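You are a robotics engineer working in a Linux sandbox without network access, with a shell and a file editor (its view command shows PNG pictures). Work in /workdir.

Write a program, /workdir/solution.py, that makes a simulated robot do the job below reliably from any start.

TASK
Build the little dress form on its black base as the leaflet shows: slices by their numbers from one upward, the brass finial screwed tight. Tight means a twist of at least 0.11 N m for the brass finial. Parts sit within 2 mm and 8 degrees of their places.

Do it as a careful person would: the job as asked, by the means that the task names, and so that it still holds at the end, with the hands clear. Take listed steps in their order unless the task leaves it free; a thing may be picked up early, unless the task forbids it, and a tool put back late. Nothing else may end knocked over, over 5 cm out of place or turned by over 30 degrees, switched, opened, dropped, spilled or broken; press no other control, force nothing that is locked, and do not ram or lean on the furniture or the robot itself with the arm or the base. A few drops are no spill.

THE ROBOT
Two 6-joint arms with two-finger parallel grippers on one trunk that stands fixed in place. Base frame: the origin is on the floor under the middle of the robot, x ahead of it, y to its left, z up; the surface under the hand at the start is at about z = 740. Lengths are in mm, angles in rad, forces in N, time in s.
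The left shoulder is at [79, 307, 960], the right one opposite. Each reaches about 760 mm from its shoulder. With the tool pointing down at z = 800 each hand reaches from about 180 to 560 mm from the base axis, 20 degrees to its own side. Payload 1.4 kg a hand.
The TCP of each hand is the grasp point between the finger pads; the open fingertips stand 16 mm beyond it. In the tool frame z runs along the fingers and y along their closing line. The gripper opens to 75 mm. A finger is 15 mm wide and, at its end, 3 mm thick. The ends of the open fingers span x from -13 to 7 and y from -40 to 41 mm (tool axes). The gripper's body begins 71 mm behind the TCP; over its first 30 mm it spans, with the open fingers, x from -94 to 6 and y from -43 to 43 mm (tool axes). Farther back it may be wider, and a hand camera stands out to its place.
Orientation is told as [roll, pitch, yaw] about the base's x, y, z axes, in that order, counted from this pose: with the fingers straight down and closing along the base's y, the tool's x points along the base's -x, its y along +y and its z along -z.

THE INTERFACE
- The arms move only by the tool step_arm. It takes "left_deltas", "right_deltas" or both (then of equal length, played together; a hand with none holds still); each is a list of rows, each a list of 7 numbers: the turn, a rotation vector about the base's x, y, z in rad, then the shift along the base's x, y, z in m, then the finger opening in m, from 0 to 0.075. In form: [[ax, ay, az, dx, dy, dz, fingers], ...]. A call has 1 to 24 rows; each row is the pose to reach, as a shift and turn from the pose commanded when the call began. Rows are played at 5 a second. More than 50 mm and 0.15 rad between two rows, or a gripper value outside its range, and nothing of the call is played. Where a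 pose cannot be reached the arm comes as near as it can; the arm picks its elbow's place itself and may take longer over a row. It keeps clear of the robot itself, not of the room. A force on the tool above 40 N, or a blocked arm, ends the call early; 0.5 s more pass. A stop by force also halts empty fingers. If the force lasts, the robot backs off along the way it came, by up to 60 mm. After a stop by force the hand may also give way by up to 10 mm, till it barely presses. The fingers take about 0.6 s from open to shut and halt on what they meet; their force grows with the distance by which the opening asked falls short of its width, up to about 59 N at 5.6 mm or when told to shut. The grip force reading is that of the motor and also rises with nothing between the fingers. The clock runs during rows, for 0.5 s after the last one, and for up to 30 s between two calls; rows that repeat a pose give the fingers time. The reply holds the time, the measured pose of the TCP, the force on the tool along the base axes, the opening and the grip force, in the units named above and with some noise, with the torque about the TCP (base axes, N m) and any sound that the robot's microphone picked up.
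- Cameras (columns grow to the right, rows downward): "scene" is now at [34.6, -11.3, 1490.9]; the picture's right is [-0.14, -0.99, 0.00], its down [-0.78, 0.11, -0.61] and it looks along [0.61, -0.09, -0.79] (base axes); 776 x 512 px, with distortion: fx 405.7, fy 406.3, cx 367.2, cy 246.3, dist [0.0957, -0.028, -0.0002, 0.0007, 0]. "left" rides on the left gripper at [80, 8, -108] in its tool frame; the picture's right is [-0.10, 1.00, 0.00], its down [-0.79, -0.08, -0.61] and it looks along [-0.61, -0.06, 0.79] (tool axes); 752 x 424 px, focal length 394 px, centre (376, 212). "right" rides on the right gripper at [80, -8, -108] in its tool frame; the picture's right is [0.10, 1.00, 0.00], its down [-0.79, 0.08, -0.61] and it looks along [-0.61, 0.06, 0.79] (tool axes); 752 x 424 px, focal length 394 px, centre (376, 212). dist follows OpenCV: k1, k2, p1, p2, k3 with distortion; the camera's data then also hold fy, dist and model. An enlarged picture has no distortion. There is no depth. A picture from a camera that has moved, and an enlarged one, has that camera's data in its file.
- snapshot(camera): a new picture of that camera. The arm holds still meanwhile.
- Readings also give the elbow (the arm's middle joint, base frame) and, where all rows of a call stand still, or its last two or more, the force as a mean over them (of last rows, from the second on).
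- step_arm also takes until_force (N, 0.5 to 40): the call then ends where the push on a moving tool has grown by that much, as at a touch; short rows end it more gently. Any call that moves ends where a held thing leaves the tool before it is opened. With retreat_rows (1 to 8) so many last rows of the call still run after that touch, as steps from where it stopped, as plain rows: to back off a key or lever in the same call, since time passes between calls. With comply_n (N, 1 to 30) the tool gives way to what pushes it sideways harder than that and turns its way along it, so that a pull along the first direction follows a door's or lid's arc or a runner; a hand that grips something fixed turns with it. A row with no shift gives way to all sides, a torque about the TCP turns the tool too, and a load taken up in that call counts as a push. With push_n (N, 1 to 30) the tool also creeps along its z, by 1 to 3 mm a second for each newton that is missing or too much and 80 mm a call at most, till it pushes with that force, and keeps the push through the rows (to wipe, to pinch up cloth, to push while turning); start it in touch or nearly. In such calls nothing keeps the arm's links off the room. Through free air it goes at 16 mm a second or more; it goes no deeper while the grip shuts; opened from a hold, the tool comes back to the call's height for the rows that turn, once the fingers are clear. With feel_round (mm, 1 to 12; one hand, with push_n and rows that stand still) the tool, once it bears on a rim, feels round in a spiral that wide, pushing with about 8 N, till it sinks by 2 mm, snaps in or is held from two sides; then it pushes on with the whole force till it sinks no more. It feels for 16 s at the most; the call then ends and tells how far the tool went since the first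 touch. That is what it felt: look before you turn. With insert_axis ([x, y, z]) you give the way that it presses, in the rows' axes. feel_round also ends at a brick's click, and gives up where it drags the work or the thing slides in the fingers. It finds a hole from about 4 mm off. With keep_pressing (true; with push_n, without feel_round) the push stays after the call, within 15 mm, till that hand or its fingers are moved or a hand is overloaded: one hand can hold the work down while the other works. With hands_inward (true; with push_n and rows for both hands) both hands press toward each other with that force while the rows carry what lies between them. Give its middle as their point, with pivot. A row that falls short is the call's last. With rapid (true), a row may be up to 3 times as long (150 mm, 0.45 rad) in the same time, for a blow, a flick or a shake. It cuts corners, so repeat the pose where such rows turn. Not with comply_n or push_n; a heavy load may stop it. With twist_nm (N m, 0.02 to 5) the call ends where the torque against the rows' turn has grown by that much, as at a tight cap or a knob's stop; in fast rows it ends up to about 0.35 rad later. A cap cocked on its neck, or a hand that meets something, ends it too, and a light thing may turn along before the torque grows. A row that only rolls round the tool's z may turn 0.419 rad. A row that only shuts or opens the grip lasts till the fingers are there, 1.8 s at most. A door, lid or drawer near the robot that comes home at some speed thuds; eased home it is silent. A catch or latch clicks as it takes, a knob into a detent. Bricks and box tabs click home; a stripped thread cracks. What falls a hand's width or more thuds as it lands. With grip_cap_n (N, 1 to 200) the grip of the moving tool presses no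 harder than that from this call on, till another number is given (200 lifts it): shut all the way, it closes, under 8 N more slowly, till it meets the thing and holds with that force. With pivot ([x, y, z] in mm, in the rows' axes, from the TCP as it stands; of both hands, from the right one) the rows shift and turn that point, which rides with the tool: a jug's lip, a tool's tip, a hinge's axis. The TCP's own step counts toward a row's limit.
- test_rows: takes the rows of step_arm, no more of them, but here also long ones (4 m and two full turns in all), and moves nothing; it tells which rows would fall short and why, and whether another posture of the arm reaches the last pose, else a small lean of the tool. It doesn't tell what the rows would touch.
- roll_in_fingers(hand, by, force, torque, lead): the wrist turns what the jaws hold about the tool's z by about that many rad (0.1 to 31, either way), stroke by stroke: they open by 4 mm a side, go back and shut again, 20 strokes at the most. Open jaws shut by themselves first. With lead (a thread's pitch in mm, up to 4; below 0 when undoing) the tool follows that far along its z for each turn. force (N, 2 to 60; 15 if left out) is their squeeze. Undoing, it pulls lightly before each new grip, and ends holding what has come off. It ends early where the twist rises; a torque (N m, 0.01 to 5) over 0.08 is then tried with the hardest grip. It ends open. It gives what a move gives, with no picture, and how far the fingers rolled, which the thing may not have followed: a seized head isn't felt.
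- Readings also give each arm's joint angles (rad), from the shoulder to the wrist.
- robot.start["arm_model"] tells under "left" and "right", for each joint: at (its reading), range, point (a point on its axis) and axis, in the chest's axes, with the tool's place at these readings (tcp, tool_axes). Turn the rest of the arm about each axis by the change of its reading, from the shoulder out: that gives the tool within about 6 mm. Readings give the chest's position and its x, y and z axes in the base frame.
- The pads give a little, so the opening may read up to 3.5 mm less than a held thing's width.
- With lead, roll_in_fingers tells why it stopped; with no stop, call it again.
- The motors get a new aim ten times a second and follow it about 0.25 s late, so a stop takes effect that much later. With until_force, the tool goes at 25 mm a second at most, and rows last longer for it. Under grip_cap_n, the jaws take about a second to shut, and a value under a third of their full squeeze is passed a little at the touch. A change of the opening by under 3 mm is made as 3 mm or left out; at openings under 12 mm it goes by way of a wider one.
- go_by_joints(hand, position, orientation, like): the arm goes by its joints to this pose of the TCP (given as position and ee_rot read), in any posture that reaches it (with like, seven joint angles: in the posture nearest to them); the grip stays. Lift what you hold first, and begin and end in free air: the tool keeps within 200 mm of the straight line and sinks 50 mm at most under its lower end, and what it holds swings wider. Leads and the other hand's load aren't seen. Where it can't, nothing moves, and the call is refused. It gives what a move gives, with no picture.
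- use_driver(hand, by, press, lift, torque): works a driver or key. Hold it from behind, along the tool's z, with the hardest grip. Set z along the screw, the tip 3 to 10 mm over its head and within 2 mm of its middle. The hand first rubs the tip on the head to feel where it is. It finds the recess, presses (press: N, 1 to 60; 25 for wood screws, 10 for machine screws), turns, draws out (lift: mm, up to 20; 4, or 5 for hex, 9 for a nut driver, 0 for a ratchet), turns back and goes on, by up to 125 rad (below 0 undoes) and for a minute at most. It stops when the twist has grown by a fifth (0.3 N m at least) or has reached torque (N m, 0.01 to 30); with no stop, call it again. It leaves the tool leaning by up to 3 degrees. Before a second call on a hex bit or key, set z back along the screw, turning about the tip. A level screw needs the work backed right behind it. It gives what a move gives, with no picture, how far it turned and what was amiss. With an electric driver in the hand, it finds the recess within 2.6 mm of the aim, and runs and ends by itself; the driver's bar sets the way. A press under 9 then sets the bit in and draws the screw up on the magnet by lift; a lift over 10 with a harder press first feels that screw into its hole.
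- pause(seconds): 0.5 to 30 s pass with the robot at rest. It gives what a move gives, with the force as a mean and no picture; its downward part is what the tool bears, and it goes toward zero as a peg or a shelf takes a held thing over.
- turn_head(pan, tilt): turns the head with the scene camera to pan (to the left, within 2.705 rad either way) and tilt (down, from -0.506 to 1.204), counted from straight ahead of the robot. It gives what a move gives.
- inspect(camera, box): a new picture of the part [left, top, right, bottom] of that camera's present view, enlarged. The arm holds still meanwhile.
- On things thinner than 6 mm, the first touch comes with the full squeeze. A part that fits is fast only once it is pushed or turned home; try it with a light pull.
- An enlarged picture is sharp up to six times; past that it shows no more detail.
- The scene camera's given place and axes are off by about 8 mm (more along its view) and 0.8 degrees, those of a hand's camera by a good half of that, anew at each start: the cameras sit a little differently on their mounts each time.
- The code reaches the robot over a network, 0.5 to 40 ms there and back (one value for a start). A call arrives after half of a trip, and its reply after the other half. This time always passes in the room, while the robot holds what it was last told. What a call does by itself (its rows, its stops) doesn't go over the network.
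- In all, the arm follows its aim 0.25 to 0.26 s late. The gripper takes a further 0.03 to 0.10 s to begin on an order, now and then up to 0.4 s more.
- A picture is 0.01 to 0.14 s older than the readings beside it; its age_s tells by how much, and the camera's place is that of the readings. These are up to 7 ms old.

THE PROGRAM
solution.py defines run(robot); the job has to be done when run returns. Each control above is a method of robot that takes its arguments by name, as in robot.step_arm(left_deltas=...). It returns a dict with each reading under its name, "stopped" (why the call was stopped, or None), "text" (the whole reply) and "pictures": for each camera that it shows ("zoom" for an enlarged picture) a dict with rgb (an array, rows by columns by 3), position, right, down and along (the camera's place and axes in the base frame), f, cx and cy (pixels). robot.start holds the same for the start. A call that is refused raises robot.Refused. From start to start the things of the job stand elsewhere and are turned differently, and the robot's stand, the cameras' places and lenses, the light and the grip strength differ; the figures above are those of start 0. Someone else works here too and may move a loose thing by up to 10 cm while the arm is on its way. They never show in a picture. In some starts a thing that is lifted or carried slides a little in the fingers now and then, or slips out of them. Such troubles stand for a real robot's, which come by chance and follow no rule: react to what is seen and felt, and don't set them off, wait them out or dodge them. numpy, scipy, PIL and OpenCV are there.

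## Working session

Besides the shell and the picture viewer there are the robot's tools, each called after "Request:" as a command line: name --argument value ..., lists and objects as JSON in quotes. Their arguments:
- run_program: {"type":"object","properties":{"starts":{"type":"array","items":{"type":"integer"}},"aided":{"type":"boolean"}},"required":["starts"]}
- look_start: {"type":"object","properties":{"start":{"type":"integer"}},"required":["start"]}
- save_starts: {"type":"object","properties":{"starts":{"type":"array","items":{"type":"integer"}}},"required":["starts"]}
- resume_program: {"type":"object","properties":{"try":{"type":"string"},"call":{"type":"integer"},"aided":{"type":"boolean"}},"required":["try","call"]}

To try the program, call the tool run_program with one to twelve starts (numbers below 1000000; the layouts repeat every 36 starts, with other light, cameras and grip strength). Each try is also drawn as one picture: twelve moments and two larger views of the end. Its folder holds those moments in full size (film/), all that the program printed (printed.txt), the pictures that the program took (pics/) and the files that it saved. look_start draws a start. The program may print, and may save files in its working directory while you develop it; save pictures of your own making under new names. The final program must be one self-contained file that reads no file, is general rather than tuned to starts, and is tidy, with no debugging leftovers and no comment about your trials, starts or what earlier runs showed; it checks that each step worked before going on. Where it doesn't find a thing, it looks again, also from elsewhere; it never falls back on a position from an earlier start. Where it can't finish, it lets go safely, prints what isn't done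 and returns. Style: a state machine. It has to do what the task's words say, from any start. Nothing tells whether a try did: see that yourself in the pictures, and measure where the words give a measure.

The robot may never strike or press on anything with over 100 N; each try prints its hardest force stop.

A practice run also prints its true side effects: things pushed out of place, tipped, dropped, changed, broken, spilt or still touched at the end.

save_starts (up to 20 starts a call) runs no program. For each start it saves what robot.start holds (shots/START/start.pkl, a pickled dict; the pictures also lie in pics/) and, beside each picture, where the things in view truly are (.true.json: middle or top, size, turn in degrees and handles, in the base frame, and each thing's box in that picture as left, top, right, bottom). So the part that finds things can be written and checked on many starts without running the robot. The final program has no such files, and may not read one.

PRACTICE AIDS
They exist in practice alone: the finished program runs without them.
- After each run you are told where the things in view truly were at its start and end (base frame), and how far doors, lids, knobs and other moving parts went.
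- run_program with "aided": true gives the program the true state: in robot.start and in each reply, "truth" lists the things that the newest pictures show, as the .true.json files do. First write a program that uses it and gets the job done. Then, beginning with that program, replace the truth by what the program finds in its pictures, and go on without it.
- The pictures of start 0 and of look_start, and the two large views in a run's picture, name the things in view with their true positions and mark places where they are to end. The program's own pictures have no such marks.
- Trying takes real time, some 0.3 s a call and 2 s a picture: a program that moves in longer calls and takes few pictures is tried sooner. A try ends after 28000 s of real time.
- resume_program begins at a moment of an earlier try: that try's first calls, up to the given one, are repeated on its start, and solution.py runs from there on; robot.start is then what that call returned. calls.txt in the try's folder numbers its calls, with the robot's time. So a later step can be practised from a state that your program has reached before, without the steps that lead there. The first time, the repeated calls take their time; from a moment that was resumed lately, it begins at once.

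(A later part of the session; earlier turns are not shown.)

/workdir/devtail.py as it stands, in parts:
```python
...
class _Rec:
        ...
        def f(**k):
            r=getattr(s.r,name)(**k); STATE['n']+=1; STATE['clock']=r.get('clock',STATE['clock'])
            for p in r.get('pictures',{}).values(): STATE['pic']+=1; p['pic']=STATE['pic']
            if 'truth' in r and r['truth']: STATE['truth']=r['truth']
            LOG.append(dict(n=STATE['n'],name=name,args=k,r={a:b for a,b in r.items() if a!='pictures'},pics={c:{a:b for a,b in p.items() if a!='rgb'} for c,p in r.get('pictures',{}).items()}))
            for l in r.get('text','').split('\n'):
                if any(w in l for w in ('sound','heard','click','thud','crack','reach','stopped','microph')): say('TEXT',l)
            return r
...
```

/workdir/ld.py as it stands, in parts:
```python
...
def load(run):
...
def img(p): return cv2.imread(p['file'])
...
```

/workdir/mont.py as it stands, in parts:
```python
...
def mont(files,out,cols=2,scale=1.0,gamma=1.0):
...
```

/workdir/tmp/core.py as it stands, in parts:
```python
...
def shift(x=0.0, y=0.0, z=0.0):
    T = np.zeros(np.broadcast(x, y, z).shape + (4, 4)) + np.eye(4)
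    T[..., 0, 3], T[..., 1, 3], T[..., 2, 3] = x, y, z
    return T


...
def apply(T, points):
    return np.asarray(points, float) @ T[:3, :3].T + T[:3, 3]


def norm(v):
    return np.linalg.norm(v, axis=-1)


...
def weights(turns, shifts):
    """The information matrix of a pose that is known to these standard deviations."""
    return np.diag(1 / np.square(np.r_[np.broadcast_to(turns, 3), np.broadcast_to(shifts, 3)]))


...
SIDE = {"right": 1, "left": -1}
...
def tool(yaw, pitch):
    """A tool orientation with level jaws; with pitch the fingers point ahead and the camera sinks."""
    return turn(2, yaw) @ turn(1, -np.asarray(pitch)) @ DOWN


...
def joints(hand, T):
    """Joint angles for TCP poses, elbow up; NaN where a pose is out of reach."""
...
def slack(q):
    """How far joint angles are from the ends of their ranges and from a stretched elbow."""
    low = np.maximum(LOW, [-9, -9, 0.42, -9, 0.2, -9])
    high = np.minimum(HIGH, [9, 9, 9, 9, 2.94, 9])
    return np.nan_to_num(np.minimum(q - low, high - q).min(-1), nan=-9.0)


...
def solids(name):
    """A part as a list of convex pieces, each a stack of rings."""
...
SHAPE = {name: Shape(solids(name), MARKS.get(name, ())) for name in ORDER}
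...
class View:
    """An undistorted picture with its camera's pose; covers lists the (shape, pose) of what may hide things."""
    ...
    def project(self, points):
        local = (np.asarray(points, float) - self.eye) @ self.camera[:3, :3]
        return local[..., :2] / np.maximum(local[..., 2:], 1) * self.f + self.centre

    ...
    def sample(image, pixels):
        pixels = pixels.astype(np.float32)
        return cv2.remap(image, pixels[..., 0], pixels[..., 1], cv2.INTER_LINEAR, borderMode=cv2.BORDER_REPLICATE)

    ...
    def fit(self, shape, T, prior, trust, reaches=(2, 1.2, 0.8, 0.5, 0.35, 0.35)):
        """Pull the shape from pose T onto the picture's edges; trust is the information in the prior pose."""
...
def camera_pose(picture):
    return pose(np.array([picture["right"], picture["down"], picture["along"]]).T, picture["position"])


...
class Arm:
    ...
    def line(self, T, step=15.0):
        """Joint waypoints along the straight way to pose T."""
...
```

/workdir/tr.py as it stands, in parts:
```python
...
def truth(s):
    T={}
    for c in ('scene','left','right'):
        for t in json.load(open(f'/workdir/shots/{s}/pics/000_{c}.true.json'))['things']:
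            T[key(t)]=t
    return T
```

```bash
cd /workdir && cat exp/common.py exp/e1.py devtail.py build.py show.py
```

```text
_SL={(87,56):1,(87,57):2,(86,57):3,(81,54):4,(67,44):5,(70,45):6,(76,53):7,(79,55):8,(87,52):9}
_NM={'bun foot':'foot','turned stem':'stem','hem plate':'hem','shoulder piece':'shoulder','form neck':'neck','neck disc':'disc','brass finial':'finial','form base':'base'}
def true_things(truth):
    out={}
    for t in truth:
        k='slice %d'%_SL.get((int(t['size'][0]),int(t['size'][1])),0) if t['name']=='form slice' else _NM.get(t['name'])
        y=np.radians(t['yaw']); X=standing(*t['centre'][:2],y,t['foot_top_z'][0])
        if k=='finial': X=shift(z=10.6)@X@turn(2,np.pi/2)@turn(1,np.pi/2)@shift(z=-13.5)
        out[k]=X@shift(y={'slice 7':2.7,'slice 8':2.7,'slice 9':2.5}.get(k,0))
    return out

def sight(arm,name,X,start=None):
    J=arm.sensitivity(X); S=J@arm.doubt@J.T+inv(weights([.006,.006,.03],[1.5,1.5,.8])); reach=3*np.sqrt(np.diag(S)[3:].max())
    v=arm.look(apply(X,SHAPE[name].middle),SHAPE[name].radius+min(reach,60))
    f=v.find(SHAPE[name],X,inv(S),min(reach,35)); d=gap(f.pose,X)
    Y=arm.learn(f,X,S) if f.quality>.5 else X
    say('sight',name,'q %.2f reach %.0f'%(f.quality,reach),np.degrees(d[:3]),d[3:],'after',gap(Y,X)[3:])
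    return Y
def near(arm,name,X):
    v=arm.look(apply(X,SHAPE[name].middle),SHAPE[name].radius+3); f=v.find(SHAPE[name],X,weights([.008,.008,.02],1.5),5); d=gap(f.pose,X)
    say('near',name,'q %.2f'%f.quality,np.degrees(d[:3]),d[3:]); return f.pose
def travel(room,arm,T): arm.follow(room.route(arm,arm.solve(T)))
def pick(room,arm,name,grip):
    arm.opening=grip.opening; X=room.loose[name]; G=grip.pose
    travel(room,arm,X@G@shift(z=-BACK_OFF)); Y=sight(arm,name,X)
    arm.glide(Y@G@shift(z=-28)); Y=sight(arm,name,X)
    arm.glide(shift(z=1)@Y@G,8,hold=1); Y=near(arm,name,Y); n=STATE['n']; say('settle',arm.settle(Y@G,1.2,tries=4),gap(Y@G,arm.pose)[3:],STATE['n']-n)
    H=inv(arm.pose)@Y; arm.jaws(0); say('width',arm.width); del room.loose[name]
    arm.glide(shift(z=35)@arm.pose); arm.load=name,H
    v=arm.look(apply(arm.pose@H,SHAPE[name].middle),SHAPE[name].radius); f=v.find(SHAPE[name],arm.pose@H,weights(.06,2.5),5)
    arm.load=name,inv(arm.pose)@f.pose; d=gap(inv(H)@arm.load[1],np.eye(4)); say('inhand q %.2f'%f.quality,np.degrees(d[:3]),d[3:])
def put(room,arm,S):
    name,H=arm.load
    travel(room,arm,shift(z=35)@S@inv(H)); arm.glide(shift(z=6)@S@inv(H)); arm.glide(shift(z=-3)@S@inv(H),3,hold=1); X=arm.pose@H; say('put',gap(X,S))
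    arm.jaws(arm.width+20); arm.load=None; arm.glide(shift(z=4)@arm.pose@shift(z=-30)); near(arm,name,X); arm.glide(arm.pose@shift(z=-45)); room.loose[name]=standing(*X[:2,3],heading(X))
def both(arm,low,L):
    name,H=arm.load; X=arm.pose@H
    v=arm.look(X[:3,3],max(SHAPE[name].radius,SHAPE[low].radius)+3)
    f=v.fit(SHAPE[name],X,X,weights(.01,.5),(.8,.5,.35,.35)); arm.load=name,inv(arm.pose)@f.pose; v.covers[-1]=SHAPE[name],f.pose
    g=v.find(SHAPE[low],L,weights([.006,.006,.02],1.5),5); d=gap(inv(g.pose@shift(z=HEIGHT[low]))@f.pose,np.eye(4)); e=gap(g.pose,L)
    say('both q %.2f %.2f len %.0f'%(f.quality,g.quality,g.length),'rel',np.degrees(d[:3]),d[3:],'low moved',e[3:],'held moved',gap(f.pose,X)[3:],'F',arm.readings[arm.hand+'_wrist_force'])
    return g.pose
def rel(arm,low,L): return gap(arm.pose@arm.load[1],L@shift(z=HEIGHT[low]))
def align(arm,low,L,z,tol=.6,n=9,free_yaw=False):
    for i in range(n):
        L=both(arm,low,L); e=np.array([0,0,0,0,0,z])-rel(arm,low,L)
        if free_yaw: e[2]=0
        sc=np.array([30,30,22,1,1,.35]); err=norm(e*sc)
        if err<tol+.05*i or not arm.correct(e,(arm.pose@arm.load[1])[:3,3],sc): break
    return L
def place(room,arm):
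    name,H=arm.load; low=ORDER[ORDER.index(name)-1]; B=room.seat(low); top=shift(z=HEIGHT[low]); peg=PEG_HEIGHT.get(low,9)
    T=B@top@shift(z=peg+28)@inv(H); travel(room,arm,shift(*(-20*unit(T[:3,2]*[1,1,0])))@T); L=sight(arm,low,B)
    arm.glide(L@top@shift(z=peg+4)@inv(H),10,hold=1)
    for attempt in range(4):
        L=align(arm,low,L,peg+2)
        arm.glide(L@top@shift(z=peg-5)@inv(arm.load[1]),3,hold=1); L=both(arm,low,L)
        if rel(arm,low,L)[5]<peg-2: break
        say('STUCK'); arm.glide(L@top@shift(z=peg+3)@inv(arm.load[1]),3,hold=1)
    arm.glide(shift(z=-1.5-rel(arm,low,L)[5])@arm.pose,3,hold=1); L=both(arm,low,L)
    arm.jaws(arm.width+14); H=arm.load[1]; arm.load=None; X=L@top
    arm.glide(shift(z=6)@arm.pose@shift(z=-30)); v=arm.look(X[:3,3],55)
    f=v.find(SHAPE[name],X,weights(.03,3),9); v.covers.append((SHAPE[name],f.pose)); g=v.find(SHAPE[low],f.pose@inv(top),weights(.01,2),5); d=gap(inv(g.pose@top)@f.pose,np.eye(4))
    say('placed q %.2f %.2f'%(f.quality,g.quality),np.degrees(d[:3]),d[3:],[(t['name'],t['centre'],t['yaw'],t['tilt']) for t in STATE['truth'] or [] if norm(np.array(t['centre'][:2])-B[:2,3])<30][-1:])
    room.built+=1
def do(room,arms,name):
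    while name in room.loose:
        m=room.direct_move(arms,name) or room.staging_move(arms,name); a=m[1]
        say('=====',name,a.hand,np.degrees(heading(m[2].pose@DOWN)),np.degrees(lean(m[2].pose@DOWN)),m[3] is not None)
        if STATE.get('last',a) is not a: park(room,STATE['last'])
        STATE['last']=a; pick(room,a,name,m[2])
        place(room,a) if m[3] is None else put(room,a,m[3])
def dump(room,arms,tag): _pk.dump(([{k:v for k,v in a.__dict__.items() if k in ('mount','errors','doubt','command','opening','load')} for a in arms],room.__dict__),open(f'st_{tag}.pkl','wb')); say('DUMP',tag)
def restore(robot,f):
    import pickle
    A,r=pickle.load(open(f,'rb')); rd=dict(robot.start); rd.setdefault('pictures',{}); robot.start['pictures']=pickle.load(open('/workdir/shots/0/start.pkl','rb'))['pictures']
    arms=[Arm(robot,h,rd) for h in SIDE]; room=Room(); room.__dict__.update(r)
    for a,d in zip(arms,A): a.__dict__.update(d)
    return room,arms
def park(room,a): travel(room,a,shift(260,-470*SIDE[a.hand],960)@tool(-.6*SIDE[a.hand],.1))
def setup(robot,b):
    rd=dict(robot.start); arms=[Arm(robot,h,rd) for h in SIDE]; room=Room(); room.base=standing(*b,-np.pi/2)
    for c in [robot.start['truth']]: room.loose.update(true_things(c))
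    room.loose.pop('base',0); room.loose.pop(None,0)
    room.fixtures=np.array([[b[0]+260,b[1]+y,10,990] for y in range(-140,200,20)],float)
    room.spots=np.array([[b[0]+x,b[1]+y] for x in range(-120,200,30) for y in range(-400,480,30)],float)
    return room,arms
exec(open('/workdir/exp/common.py').read())
def run(robot):
    room,arms=setup(robot,(495,-140)); R,L=arms
    for a in arms:
        a.jump(joints(a.hand,shift(330,-330*SIDE[a.hand],900)@tool(0,.4))); m=a.mount; say(a.find_fingers(),gap(a.mount,m)[3:]); park(room,a)
    say(list(room.loose))
    for name in ORDER[1:14]: do(room,arms,name); dump(room,arms,name.replace(' ',''))
    m=room.direct_move(arms,'neck'); pick(room,R,'neck',m[2]); dump(room,arms,'neckheld')
    travel(room,R,shift(330,-200,1080)@tool(.9,1.9)); X=R.pose@R.load[1]; say(X)
    p=robot.start['pictures']['scene']; robot.inspect(camera='scene',box=zoom_box(p,camera_pose(p),X[:3,3],40))

# ---- dev tail
import pickle as _pk, time as _tm, traceback as _tb
np.set_printoptions(precision=2,suppress=True,linewidth=200)
LOG=[]; FITS=[]; STATE=dict(n=0,pic=0,clock=0.,truth=None)
class _Rec:
    def __init__(s,r): s.r=r; s.start=r.start; s.Refused=r.Refused
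    def __getattr__(s,name):
        def f(**k):
            r=getattr(s.r,name)(**k); STATE['n']+=1; STATE['clock']=r.get('clock',STATE['clock'])
            for p in r.get('pictures',{}).values(): STATE['pic']+=1; p['pic']=STATE['pic']
            if 'truth' in r and r['truth']: STATE['truth']=r['truth']
            LOG.append(dict(n=STATE['n'],name=name,args=k,r={a:b for a,b in r.items() if a!='pictures'},pics={c:{a:b for a,b in p.items() if a!='rgb'} for c,p in r.get('pictures',{}).items()}))
            for l in r.get('text','').split('\n'):
                if any(w in l for w in ('sound','heard','click','thud','crack','reach','stopped','microph')): say('TEXT',l)
            return r
        return f
_out=open('dev.txt','w')
def say(*a): print('%d|%d|%.0f'%(STATE['n'],STATE['pic'],STATE['clock']),*a,file=_out,flush=True)
_vi=View.__init__
def _init(s,picture,*a,**k): _vi(s,picture,*a,**k); s.pic=picture.get('pic',0)
View.__init__=_init
def _name(shape): return next((k for k,v in SHAPE.items() if v is shape),getattr(shape,'name','fingers'))
def _wrap(fn):
    def g(s,shape,*a,**k):
        STATE['depth']=STATE.get('depth',0)+1
        try: r=fn(s,shape,*a,**k)
        finally: STATE['depth']-=1
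        if not STATE['depth']: FITS.append(dict(pic=s.pic,name=_name(shape),pose=r.pose,q=r.quality,info=r.information,length=r.length,camera=s.camera,f=s.f,c=s.centre,px=s.outline(shape,r.pose)[1].astype(np.float32),covers=[(_name(c),T) for c,T in s.covers],width=STATE.get('width'),args=a))
        return r
    return g
View.fit=_wrap(View.fit); View.find=_wrap(View.find)
_fg=fingers
def fingers(w): STATE['width']=w; return _fg(w)
_run=run
def run(robot):
    t=_tm.time()
    try: _run(_Rec(robot))
    except Exception: say(_tb.format_exc()); print('CRASH',_tb.format_exc()[-700:])
    finally: _pk.dump((LOG,FITS),open('log.pkl','wb')); say('real',round(_tm.time()-t),'cpu',round(_tm.process_time()))
import sys,glob
# usage: build.py [experiment.py]  -> solution.py (with dev logging), build.py final -> clean
src=''.join(open(f).read() for f in sorted(glob.glob('/workdir/src/*.py')))
open('/workdir/tmp/core.py','w').write(src)
a=sys.argv[1] if len(sys.argv)>1 else ''
if a=='final': open('/workdir/solution.py','w').write(src.rstrip()+'\n')
elif a!='core': open('/workdir/solution.py','w').write(src+(open(a).read() if a else '')+open('/workdir/devtail.py').read())
"""show.py run pic [pic..] -> tmp/m1.png with fit overlays"""
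import sys,glob,pickle,cv2,os,numpy as np
from mont import mont
def rundir(a): return sorted(glob.glob(f'/workdir/runs/{a}*'))[-1] if not os.path.isdir(a) else a
def files(d): return [None]+[f for f in sorted(glob.glob(d+'/pics/*.png'),key=lambda f:int(os.path.basename(f).split('_')[0])) if not os.path.basename(f).startswith('000')]
if __name__=='__main__':
    d=rundir(sys.argv[1]); L,F=pickle.load(open(d+'/log.pkl','rb')); fs=files(d); ims=[]
    A=[a for a in sys.argv[2:] if '=' not in a]; O=dict(a.split('=') for a in sys.argv[2:] if '=' in a)
    for a in A:
        n=int(a.rstrip('r')); im=cv2.imread(fs[n]); im=(255*(im/255.)**float(O.get('g',.8))).astype(np.uint8); y=0; txt=[]
        last={f['name']:f for f in F if f['pic']==n}
        for i,f in enumerate(last.values()):
            col=[(0,0,255),(0,255,0),(255,0,255),(0,255,255),(255,80,0)][i%5]
            if not a.endswith('r'):
                for u in f['px']: cv2.circle(im,tuple(np.round(u*16).astype(int).tolist()),12,col,-1,cv2.LINE_AA,4)
            txt.append(('%s %.2f'%(f['name'],f['q']),col))
        if im.shape[1]==752: im=im[::-1,::-1].copy()
        for t,col in [(str(n),(255,255,255))]+txt[:6]: y+=22; cv2.putText(im,t,(5,y),0,.7,(0,0,0),4); cv2.putText(im,t,(5,y),0,.7,col,2)
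        ims.append(im)
    cols=int(O.get('c',2 if len(ims)<=6 else 3)); mont(ims,'/workdir/tmp/m1.png',cols,float(O.get('s',.8 if cols<=2 else .6)))
```

View /workdir/tmp/m1.png

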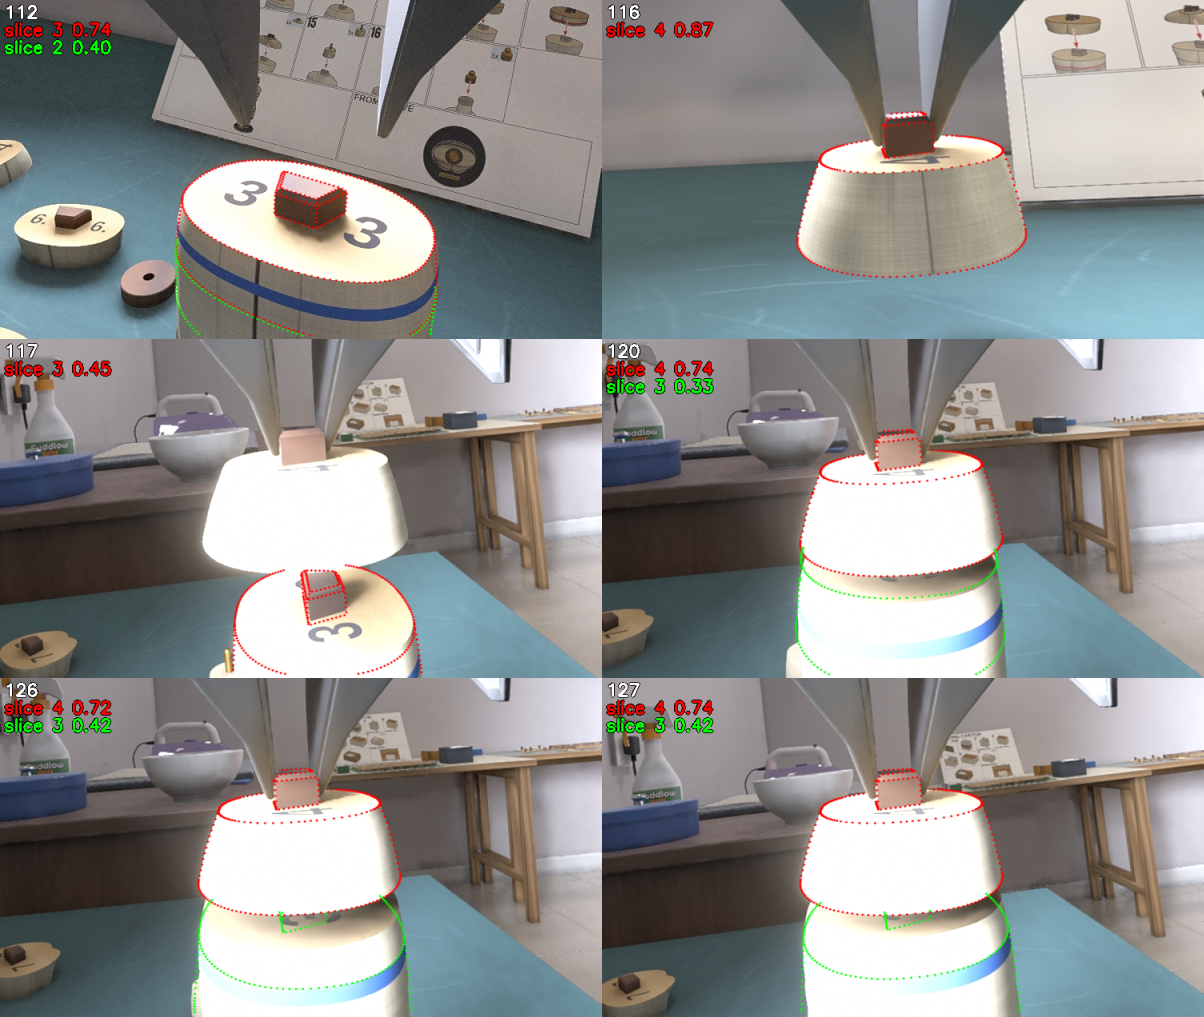

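```bash
cd /workdir
cat tr.py tplan.py mont.py; python3 - <<'E'
import sys; sys.path.insert(0,'/workdir')
import numpy as np
from tr import truth
for s in range(12):
    t=truth(s)
    t=t if isinstance(t,list) else list(t.values())
    for x in t:
        if x['name'] in('form base','brass finial','form neck'): print(s,x['name'][-6:],x['centre'][:2],x['yaw'],'rR %.0f rL %.0f'%(np.hypot(x['centre'][0]-60,x['centre'][1]+300),np.hypot(x['centre'][0]-60,x['centre'][1]-300)),end=' | ')
    print()
E
```

```text
import json,numpy as np
SL={(87,56):'1',(87,57):'2',(86,57):'3',(81,54):'4',(67,44):'5',(70,45):'6',(76,53):'7',(79,55):'8',(87,52):'9'}
NM={'bun foot':'foot','turned stem':'stem','hem plate':'hem','shoulder piece':'shoulder','form neck':'neck','neck disc':'disc','brass finial':'finial','form base':'base'}
def key(t):
    if t['name']=='form slice': return SL.get((int(t['size'][0]),int(t['size'][1])),'?')
    return NM.get(t['name'],t['name'])
def truth(s):
    T={}
    for c in ('scene','left','right'):
        for t in json.load(open(f'/workdir/shots/{s}/pics/000_{c}.true.json'))['things']:
            T[key(t)]=t
    return T
import sys,time,pickle,json; sys.path.insert(0,'/workdir/tmp')
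from core import *
exec(open('/workdir/exp/common.py').read())
BASES={0:(495,-140),6:(495,-140),7:(395,-90)}
def world(s):
    class R: start=pickle.load(open(f'/workdir/shots/{s}/start.pkl','rb'))
    W={}
    for c in ('scene','left','right'): W.update(true_things(json.load(open(f'/workdir/shots/{s}/pics/000_{c}.true.json'))['things']))
    return R,W
if __name__=='__main__':
  for s in BASES:
    R,W=world(s); W.pop('base',0); room=Room(); b=BASES[s]; room.base=standing(*b,-np.pi/2); room.loose=W
    room.fixtures=np.array([[b[0]+260,b[1]+y,10,990] for y in range(-140,200,20)],float)
    room.spots=np.array([[b[0]+x,b[1]+y] for x in range(-130,200,30) for y in range(-420,500,30)],float)
    arms=[Arm(R,h,dict(R.start)) for h in SIDE]
    for n in ORDER[1:-1]:
        if n in W:
            t=time.time(); m=room.direct_move(arms,n); txt=''
            f=lambda m:'%s %.1f yaw %.0f pitch %.0f'%(m[1].hand,m[0],np.degrees(heading(m[2].pose@DOWN)),np.degrees(lean(m[2].pose@DOWN)))
            if not m:
                m=room.staging_move(arms,n)
                if m: txt='STAGE '+f(m)+' -> %s '%m[3][:2,3]; W[n]=m[3]; m=room.direct_move(arms,n)
            print(s,n,txt,m and f(m),'%.1fs'%(time.time()-t)); W.pop(n)
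        room.built+=1
import sys, cv2, numpy as np
def mont(files,out,cols=2,scale=1.0,gamma=1.0):
    ims=[cv2.imread(f) if isinstance(f,str) else f for f in files]
    ims=[cv2.resize(i,None,fx=scale,fy=scale,interpolation=cv2.INTER_AREA if scale<1 else cv2.INTER_CUBIC) for i in ims]
    h=max(i.shape[0] for i in ims); w=max(i.shape[1] for i in ims)
    rows=(len(ims)+cols-1)//cols
    M=np.zeros((rows*h,cols*w,3),np.uint8)
    for k,i in enumerate(ims):
        M[k//cols*h:k//cols*h+i.shape[0],k%cols*w:k%cols*w+i.shape[1]]=i
    if gamma!=1: M=(255*(M/255.)**gamma).astype(np.uint8)
    cv2.imwrite(out,M)
if __name__=='__main__':
    mont(sys.argv[5:],sys.argv[1],int(sys.argv[2]),float(sys.argv[3]),float(sys.argv[4]))
0 m neck [544.0, -349.0] 169.0 rR 486 rL 810 | 0 finial [414.0, -568.0] 67.0 rR 444 rL 937 | 
1 m neck [451.0, -394.0] 136.0 rR 402 rL 797 | 1 finial [582.0, -391.0] -150.0 rR 530 rL 866 | 
2 m neck [576.0, -186.0] -143.0 rR 528 rL 709 | 2 finial [562.0, -408.0] 151.0 rR 513 rL 868 | 
3 m neck [413.0, -356.0] -85.0 rR 357 rL 745 | 3 finial [432.0, -434.0] -3.0 rR 395 rL 823 | 
4 m neck [487.0, -248.0] -37.0 rR 430 rL 695 | 4 finial [377.0, -217.0] -169.0 rR 328 rL 606 | 
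5 m neck [615.0, -479.0] -123.0 rR 583 rL 956 | 5 finial [421.0, -506.0] -125.0 rR 416 rL 883 | 
6 m neck [524.0, -559.0] 133.0 rR 531 rL 976 | 6 finial [351.0, -474.0] 146.0 rR 339 rL 827 | 6 m base [495.0, -140.0] -90.0 rR 463 rL 619 | 
7 m neck [234.0, -479.0] -168.0 rR 250 rL 798 | 7 finial [522.0, -481.0] 165.0 rR 496 rL 907 | 7 m base [395.0, -90.0] -90.0 rR 395 rL 514 | 
8 m neck [498.0, -286.0] 78.0 rR 438 rL 732 | 8 finial [525.0, -509.0] -59.0 rR 510 rL 933 | 
9 m neck [383.0, -627.0] 142.0 rR 460 rL 982 | 9 finial [447.0, -599.0] -88.0 rR 489 rL 979 | 
10 m neck [547.0, -360.0] -134.0 rR 491 rL 820 | 10 finial [572.0, -303.0] 14.0 rR 512 rL 791 | 
11 m neck [411.0, -541.0] -124.0 rR 426 rL 911 | 11 finial [354.0, -585.0] -115.0 rR 409 rL 933 | 
```

```bash
cd /workdir && python3 - <<'E'
from mont import mont
mont([f'shots/{s}/pics/000_scene.png' for s in range(12)],'tmp/m1.png',3,.62)
E
ls runs | tail; ls runs/010*/ ; python3 - <<'E'
import json
for s in range(12):
    d=json.load(open(f'/workdir/shots/{s}/pics/000_scene.true.json'))
    print(s,[ (t['name'],t['centre']) for t in d['things'] if not any(w in t['name'] for w in ('slice','neck','foot','stem','hem','shoulder','finial'))], [k for k in d if k!='things'])
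E
```

```text
003_start0
004_start0
004_start1
005_start1
005_start7
006_start0
007_start0
008_start0
009_start0
010_start0
calls.txt
dev.txt
film
film.png
log.pkl
pics
printed.txt
solution.py
st_foot.pkl
st_hem.pkl
st_slice1.pkl
st_slice2.pkl
st_slice3.pkl
st_slice4.pkl
st_slice5.pkl
st_stem.pkl
0 [] ['time_s']
1 [] ['time_s']
2 [] ['time_s']
3 [] ['time_s']
4 [] ['time_s']
5 [] ['time_s']
6 [('form base', [495.0, -140.0, 755.0])] ['time_s']
7 [('form base', [395.0, -90.0, 755.0])] ['time_s']
8 [] ['time_s']
9 [] ['time_s']
10 [] ['time_s']
11 [] ['time_s']
```

View /workdir/tmp/m1.png

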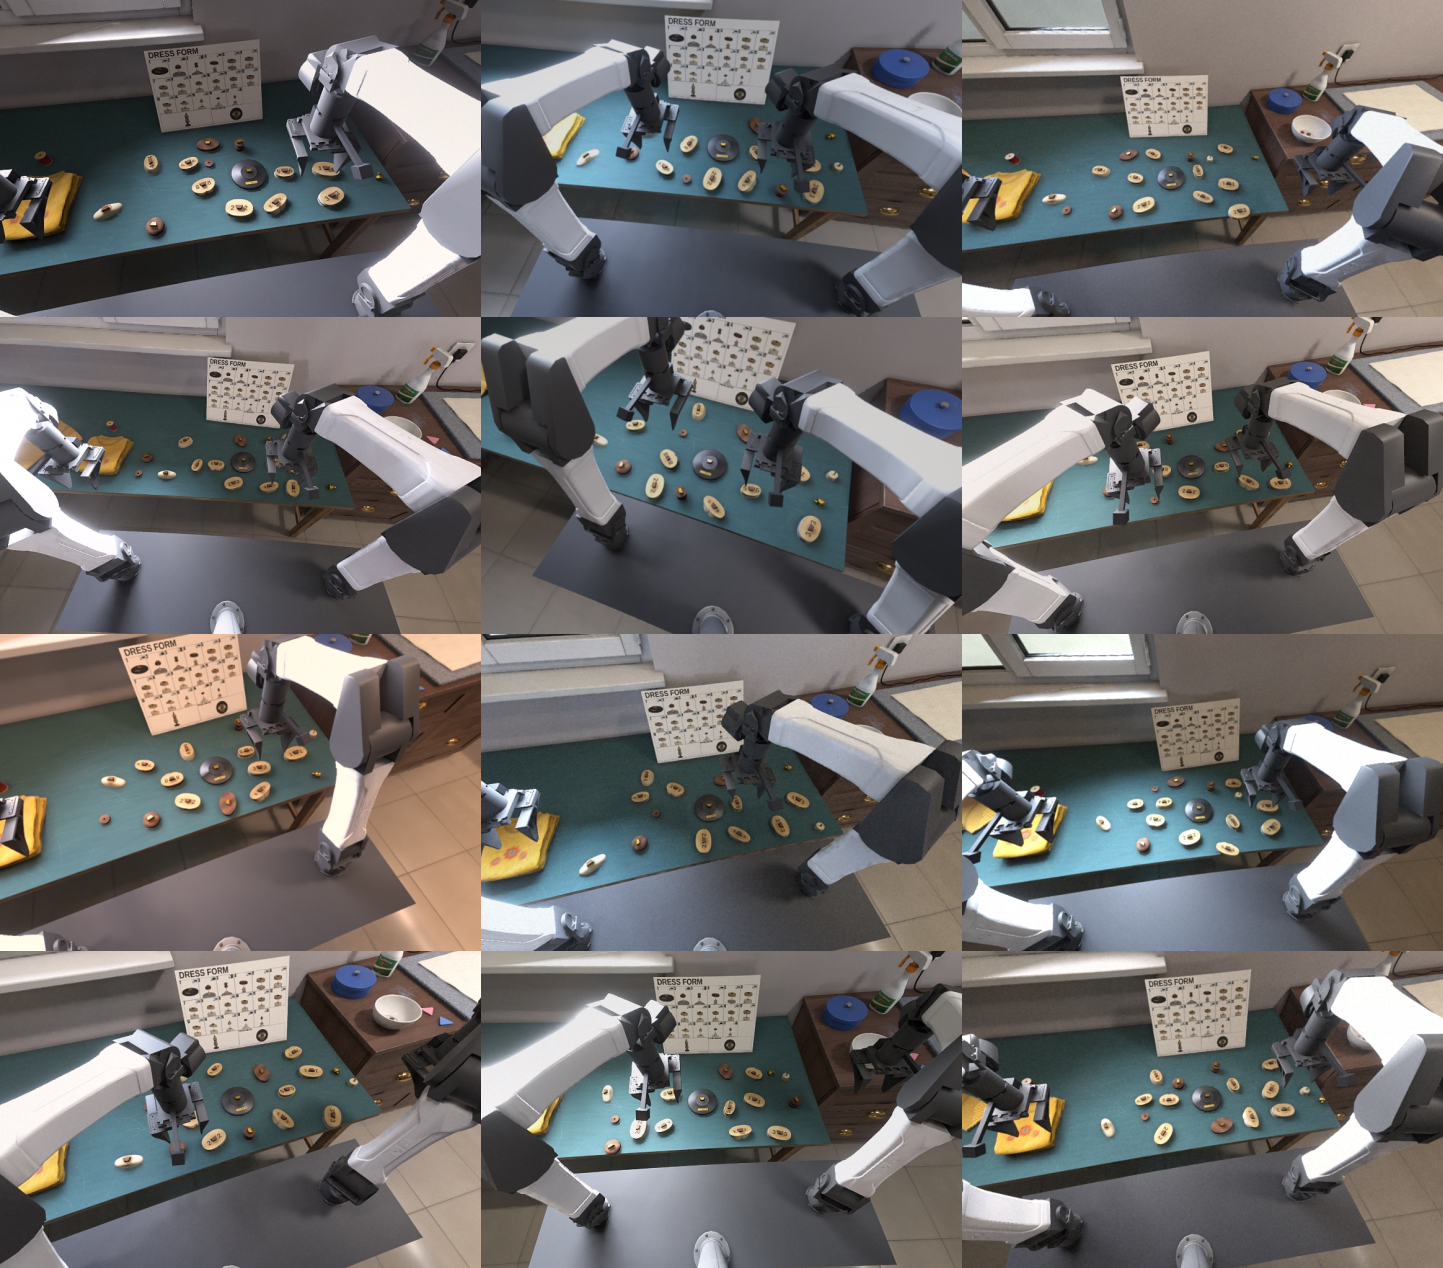

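```bash
cd /workdir && python3 build.py core && cat t1.py | head -40; cat ov.py | head -30; ls tmp
```

```text
from ld import *
from shp import *
from tr import truth
import time
S={k:Shape(lofts(k,P0)) for k in NAMES}
obs=[];ims=[]
for run,s in (('004',0),('004',1),('005',1),('005',7)):
    L=load(f'runs/{run}_start{s}');T=truth(s)
    for e in L:
        if e['name']!='inspect': continue
        k=e['tag'] if isinstance(e['tag'],str) else key(e['tag'])
        if k=='base': T['base']=T.get('base',dict(centre=[500,0,0],yaw=-90))
        if k=='base' and s!=7: continue
        if k=='form base': k='base'
        c=e['pics']['zoom']; v=View(c,img(c)[...,::-1]); T0=true_pose(k,T[k])
        best=(-2,T0)
        for fl in ((0,1) if k=='finial' else (0,)):
          Tf=T0@pose(Rx(np.pi),[0,0,27]) if fl else T0
          for dy in (-.07,0,.07):
            for dz in (-8,0,8):
                r=v.slide(S[k],nudge(Tf,np.r_[0,0,dy,v.T[:3,2]*dz]),30)
                if r[0]>best[0]: best=r
        scene=e['args']['camera']=='scene'
        T1,q=v.fit(S[k],best[1],[.02]*3+[10]*3 if scene else [.06]*3+[10]*3)
        obs.append(dict(k=k,c=c,T=T1,q=q,T0=T0,scene=scene,grp=(run,s),n=e['n'],cam=e['args']['camera'],last=e['last']))
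        if not scene and s==7: im=v.draw(S[k],T1); cv2.putText(im,f'{k} {best[0]:.2f} {q:.2f}',(5,30),0,1,(0,255,255),2); ims.append(im)
pickle.dump(obs,open('tmp/obs.pkl','wb'))
print(np.round([o['q'] for o in obs],2))
mont(ims[::4][:12],'tmp/a.png',3,0.68)
from ld import *
from shp import *
import sys
obs=pickle.load(open('tmp/obs.pkl','rb'));P=pickle.load(open('tmp/P.pkl','rb'))
ims=[]
for k in sys.argv[2:]:
    sh=Shape(lofts(k,P)); O=[o for o in obs if o['k']==k]
    def el(o):
        v=o['c']['position']-o['T'][:3,3]; return v[2]/np.linalg.norm(v)+o['scene']*.2+(o['q']<.4)
    for o in sorted(O,key=el)[:int(sys.argv[1])]:
        v=View(o['c'],img(o['c'])[...,::-1]); u=v.project(apply(o['T'],sh.V)); c=(u.max(0)+u.min(0))/2; s=370/(u.max(0)-u.min(0)).max()
        M=np.array([[s,0,195-s*c[0]],[0,s,195-s*c[1]]]); im=cv2.warpAffine(v.rgb[...,::-1],M,(390,390),flags=cv2.INTER_CUBIC); im=(255*(im/255)**.7).astype(np.uint8)
        for p in v.outline(sh,o['T'])[2]: cv2.circle(im,tuple(np.round((M@[*p,1])*16).astype(int).tolist()),12,(0,0,255),-1,cv2.LINE_AA,4)
        ims.append(im)
mont(ims,'tmp/a.png',4)
CC.pkl
D.pkl
P.pkl
a.png
a1.py
a2.py
a3.py
b.png
cc.pkl
core.py
finger.npy
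m1.png
m2.png
obs.pkl
r0.png
r1.png
```

```bash
cd /workdir && cat > tmp/r1.py <<'E'
import sys; sys.path.insert(0,'/workdir/tmp')
from core import *
for b in [(495,-140),(395,-90)]:
  for hand in SIDE:
    for z in (1046,):
      for p in (20,30,40,50,60,70,80,90,100):
        ys=np.arange(-150,151,5); T=shift(*b,z)@tool(np.radians(ys),np.radians(p))
        q=joints(hand,T); ok=slack(q)>.06
        print(b,hand,z,p,''.join('#' if o else '.' for o in ok), (ys[ok].min(),ys[ok].max()) if ok.any() else '')
E
python3 tmp/r1.py | sed 's/np.int64//g'
```

```text
(495, -140) right 1046 20 ............................................................. 
(495, -140) right 1046 30 .........................###################................. ((-25), (65))
(495, -140) right 1046 40 ......................#########################.............. ((-40), (80))
(495, -140) right 1046 50 .....................###########################............. ((-45), (85))
(495, -140) right 1046 60 .....................###########################............. ((-45), (85))
(495, -140) right 1046 70 ....................#############################............ ((-50), (90))
(495, -140) right 1046 80 .......................#######################............... ((-35), (75))
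(495, -140) right 1046 90 ........................######################............... ((-30), (75))
(495, -140) right 1046 100 .........................###################................. ((-25), (65))
(495, -140) left 1046 20 ............................................................. 
(495, -140) left 1046 30 ............................................................. 
(495, -140) left 1046 40 ............................................................. 
(495, -140) left 1046 50 ............................................................. 
(495, -140) left 1046 60 ..............##############................................. ((-80), (-15))
(495, -140) left 1046 70 ............###################.............................. ((-90), (0))
(495, -140) left 1046 80 ..........#######################............................ ((-100), (10))
(495, -140) left 1046 90 .........########################............................ ((-105), (10))
(495, -140) left 1046 100 .........#########################........................... ((-105), (15))
(395, -90) right 1046 20 ...........................####################.............. ((-15), (80))
(395, -90) right 1046 30 ........................##########################........... ((-30), (95))
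(395, -90) right 1046 40 .......................############################.......... ((-35), (100))
(395, -90) right 1046 50 .......................############################.......... ((-35), (100))
(395, -90) right 1046 60 .......................############################.......... ((-35), (100))
(395, -90) right 1046 70 .......................############################.......... ((-35), (100))
(395, -90) right 1046 80 ..........................######################............. ((-20), (85))
(395, -90) right 1046 90 ...........................####################.............. ((-15), (80))
(395, -90) right 1046 100 .............................################................ ((-5), (70))
(395, -90) left 1046 20 ............................................................. 
(395, -90) left 1046 30 ............................................................. 
(395, -90) left 1046 40 ............##################............................... ((-90), (-5))
(395, -90) left 1046 50 .........#######################............................. ((-105), (5))
(395, -90) left 1046 60 ........##########################........................... ((-110), (15))
(395, -90) left 1046 70 .......###########################........................... ((-115), (15))
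(395, -90) left 1046 80 ........#########################............................ ((-110), (10))
(395, -90) left 1046 90 .........#######################............................. ((-105), (5))
(395, -90) left 1046 100 .........#######################............................. ((-105), (5))
```

```bash
cd /workdir && cat ld.py && cat > tmp/unroll.py <<'E'
import sys,pickle; sys.path[:0]=['/workdir/tmp','/workdir']
from ld import img
from core import *
from mont import mont
obs=pickle.load(open('/workdir/tmp/obs.pkl','rb'))
ims=[]
for k in ['3','5','8','1','shoulder','neck','hem']:
    name='slice '+k if len(k)==1 else k
    O=[o for o in obs if o['k']==k and not o['scene'] and o['q']>.4]
    def el(o):
        v=o['c']['position']-o['T'][:3,3]; return v[2]/np.linalg.norm(v)
    for o in sorted(O,key=el)[:3]:
        c=dict(o['c']); c['rgb']=img(o['c'])[...,::-1].copy(); v=View(c,camera_pose(c)); f=v.fit(SHAPE[name],o['T'],o['T'],weights(.03,3))
        rings=solids(name)[0]; zs=np.arange(20,-2,-1/6); zr=rings[:,0,2]; n=rings.shape[1]
        R=np.array([[ [np.interp(z,zr,rings[:,i,0]),np.interp(z,zr,rings[:,i,1]),z] for i in range(n)] for z in zs])
        R=np.concatenate([R,R[:,:1]],1); R=cv2.resize(R,(432,len(zs)))
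        im=View.sample(v.rgb,v.project(apply(f.pose,R)))[...,::-1].copy(); im=(255*(im/255)**.7).astype(np.uint8)
        for z in range(0,19,2): cv2.line(im,(0,int((20-z)*6)),(8+8*(z%10==0),int((20-z)*6)),(0,0,255))
        cv2.putText(im,'%s %.2f'%(k,f.quality),(20,14),0,.5,(0,255,255),1); ims.append(im)
mont(ims,'/workdir/tmp/m1.png',3)
E
python3 tmp/unroll.py
```

```text
import pickle,glob,cv2,numpy as np,json,os
from dev import *
from tr import key
from mont import mont
def load(run):
    L=pickle.load(open(f'{run}/log.pkl','rb'))
    files=sorted(glob.glob(f'{run}/pics/*.png'),key=lambda f:int(os.path.basename(f).split('_')[0]))
    files=[f for f in files if not os.path.basename(f).startswith('000')]
    i=0
    for e in L:
        for c,p in e['pics'].items():
            p['file']=files[i]; i+=1
            assert c in p['file'],(c,p['file'])
    return L
def img(p): return cv2.imread(p['file'])
def axes(c): return np.array([c['right'],c['down'],c['along']])
def corr(c,x):
    c=dict(c); R=rot(x[:3]); c['position']=c['position']+x[3:]
    for k in ('right','down','along'): c[k]=R@c[k]
    return c
def back(c,u,z):
    u=np.asarray(u,float); d=np.concatenate([(u-[c['cx'],c['cy']])/c['f'],np.ones(u.shape[:-1]+(1,))],-1)@axes(c)
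    return c['position']+d*((z-c['position'][2])/d[...,2:])
def rect(im,c,ctr,yaw,z,half=(55,40),s=6):
    X,Y=np.meshgrid(np.arange(-half[0]*s,half[0]*s+1)/s,-np.arange(-half[1]*s,half[1]*s+1)/s)
    P=np.stack([X,Y,0*X],-1)@Rz(yaw).T+[ctr[0],ctr[1],z]
    u=proj(c,P).astype(np.float32)
    return cv2.remap(im,u[...,0],u[...,1],cv2.INTER_CUBIC)
```

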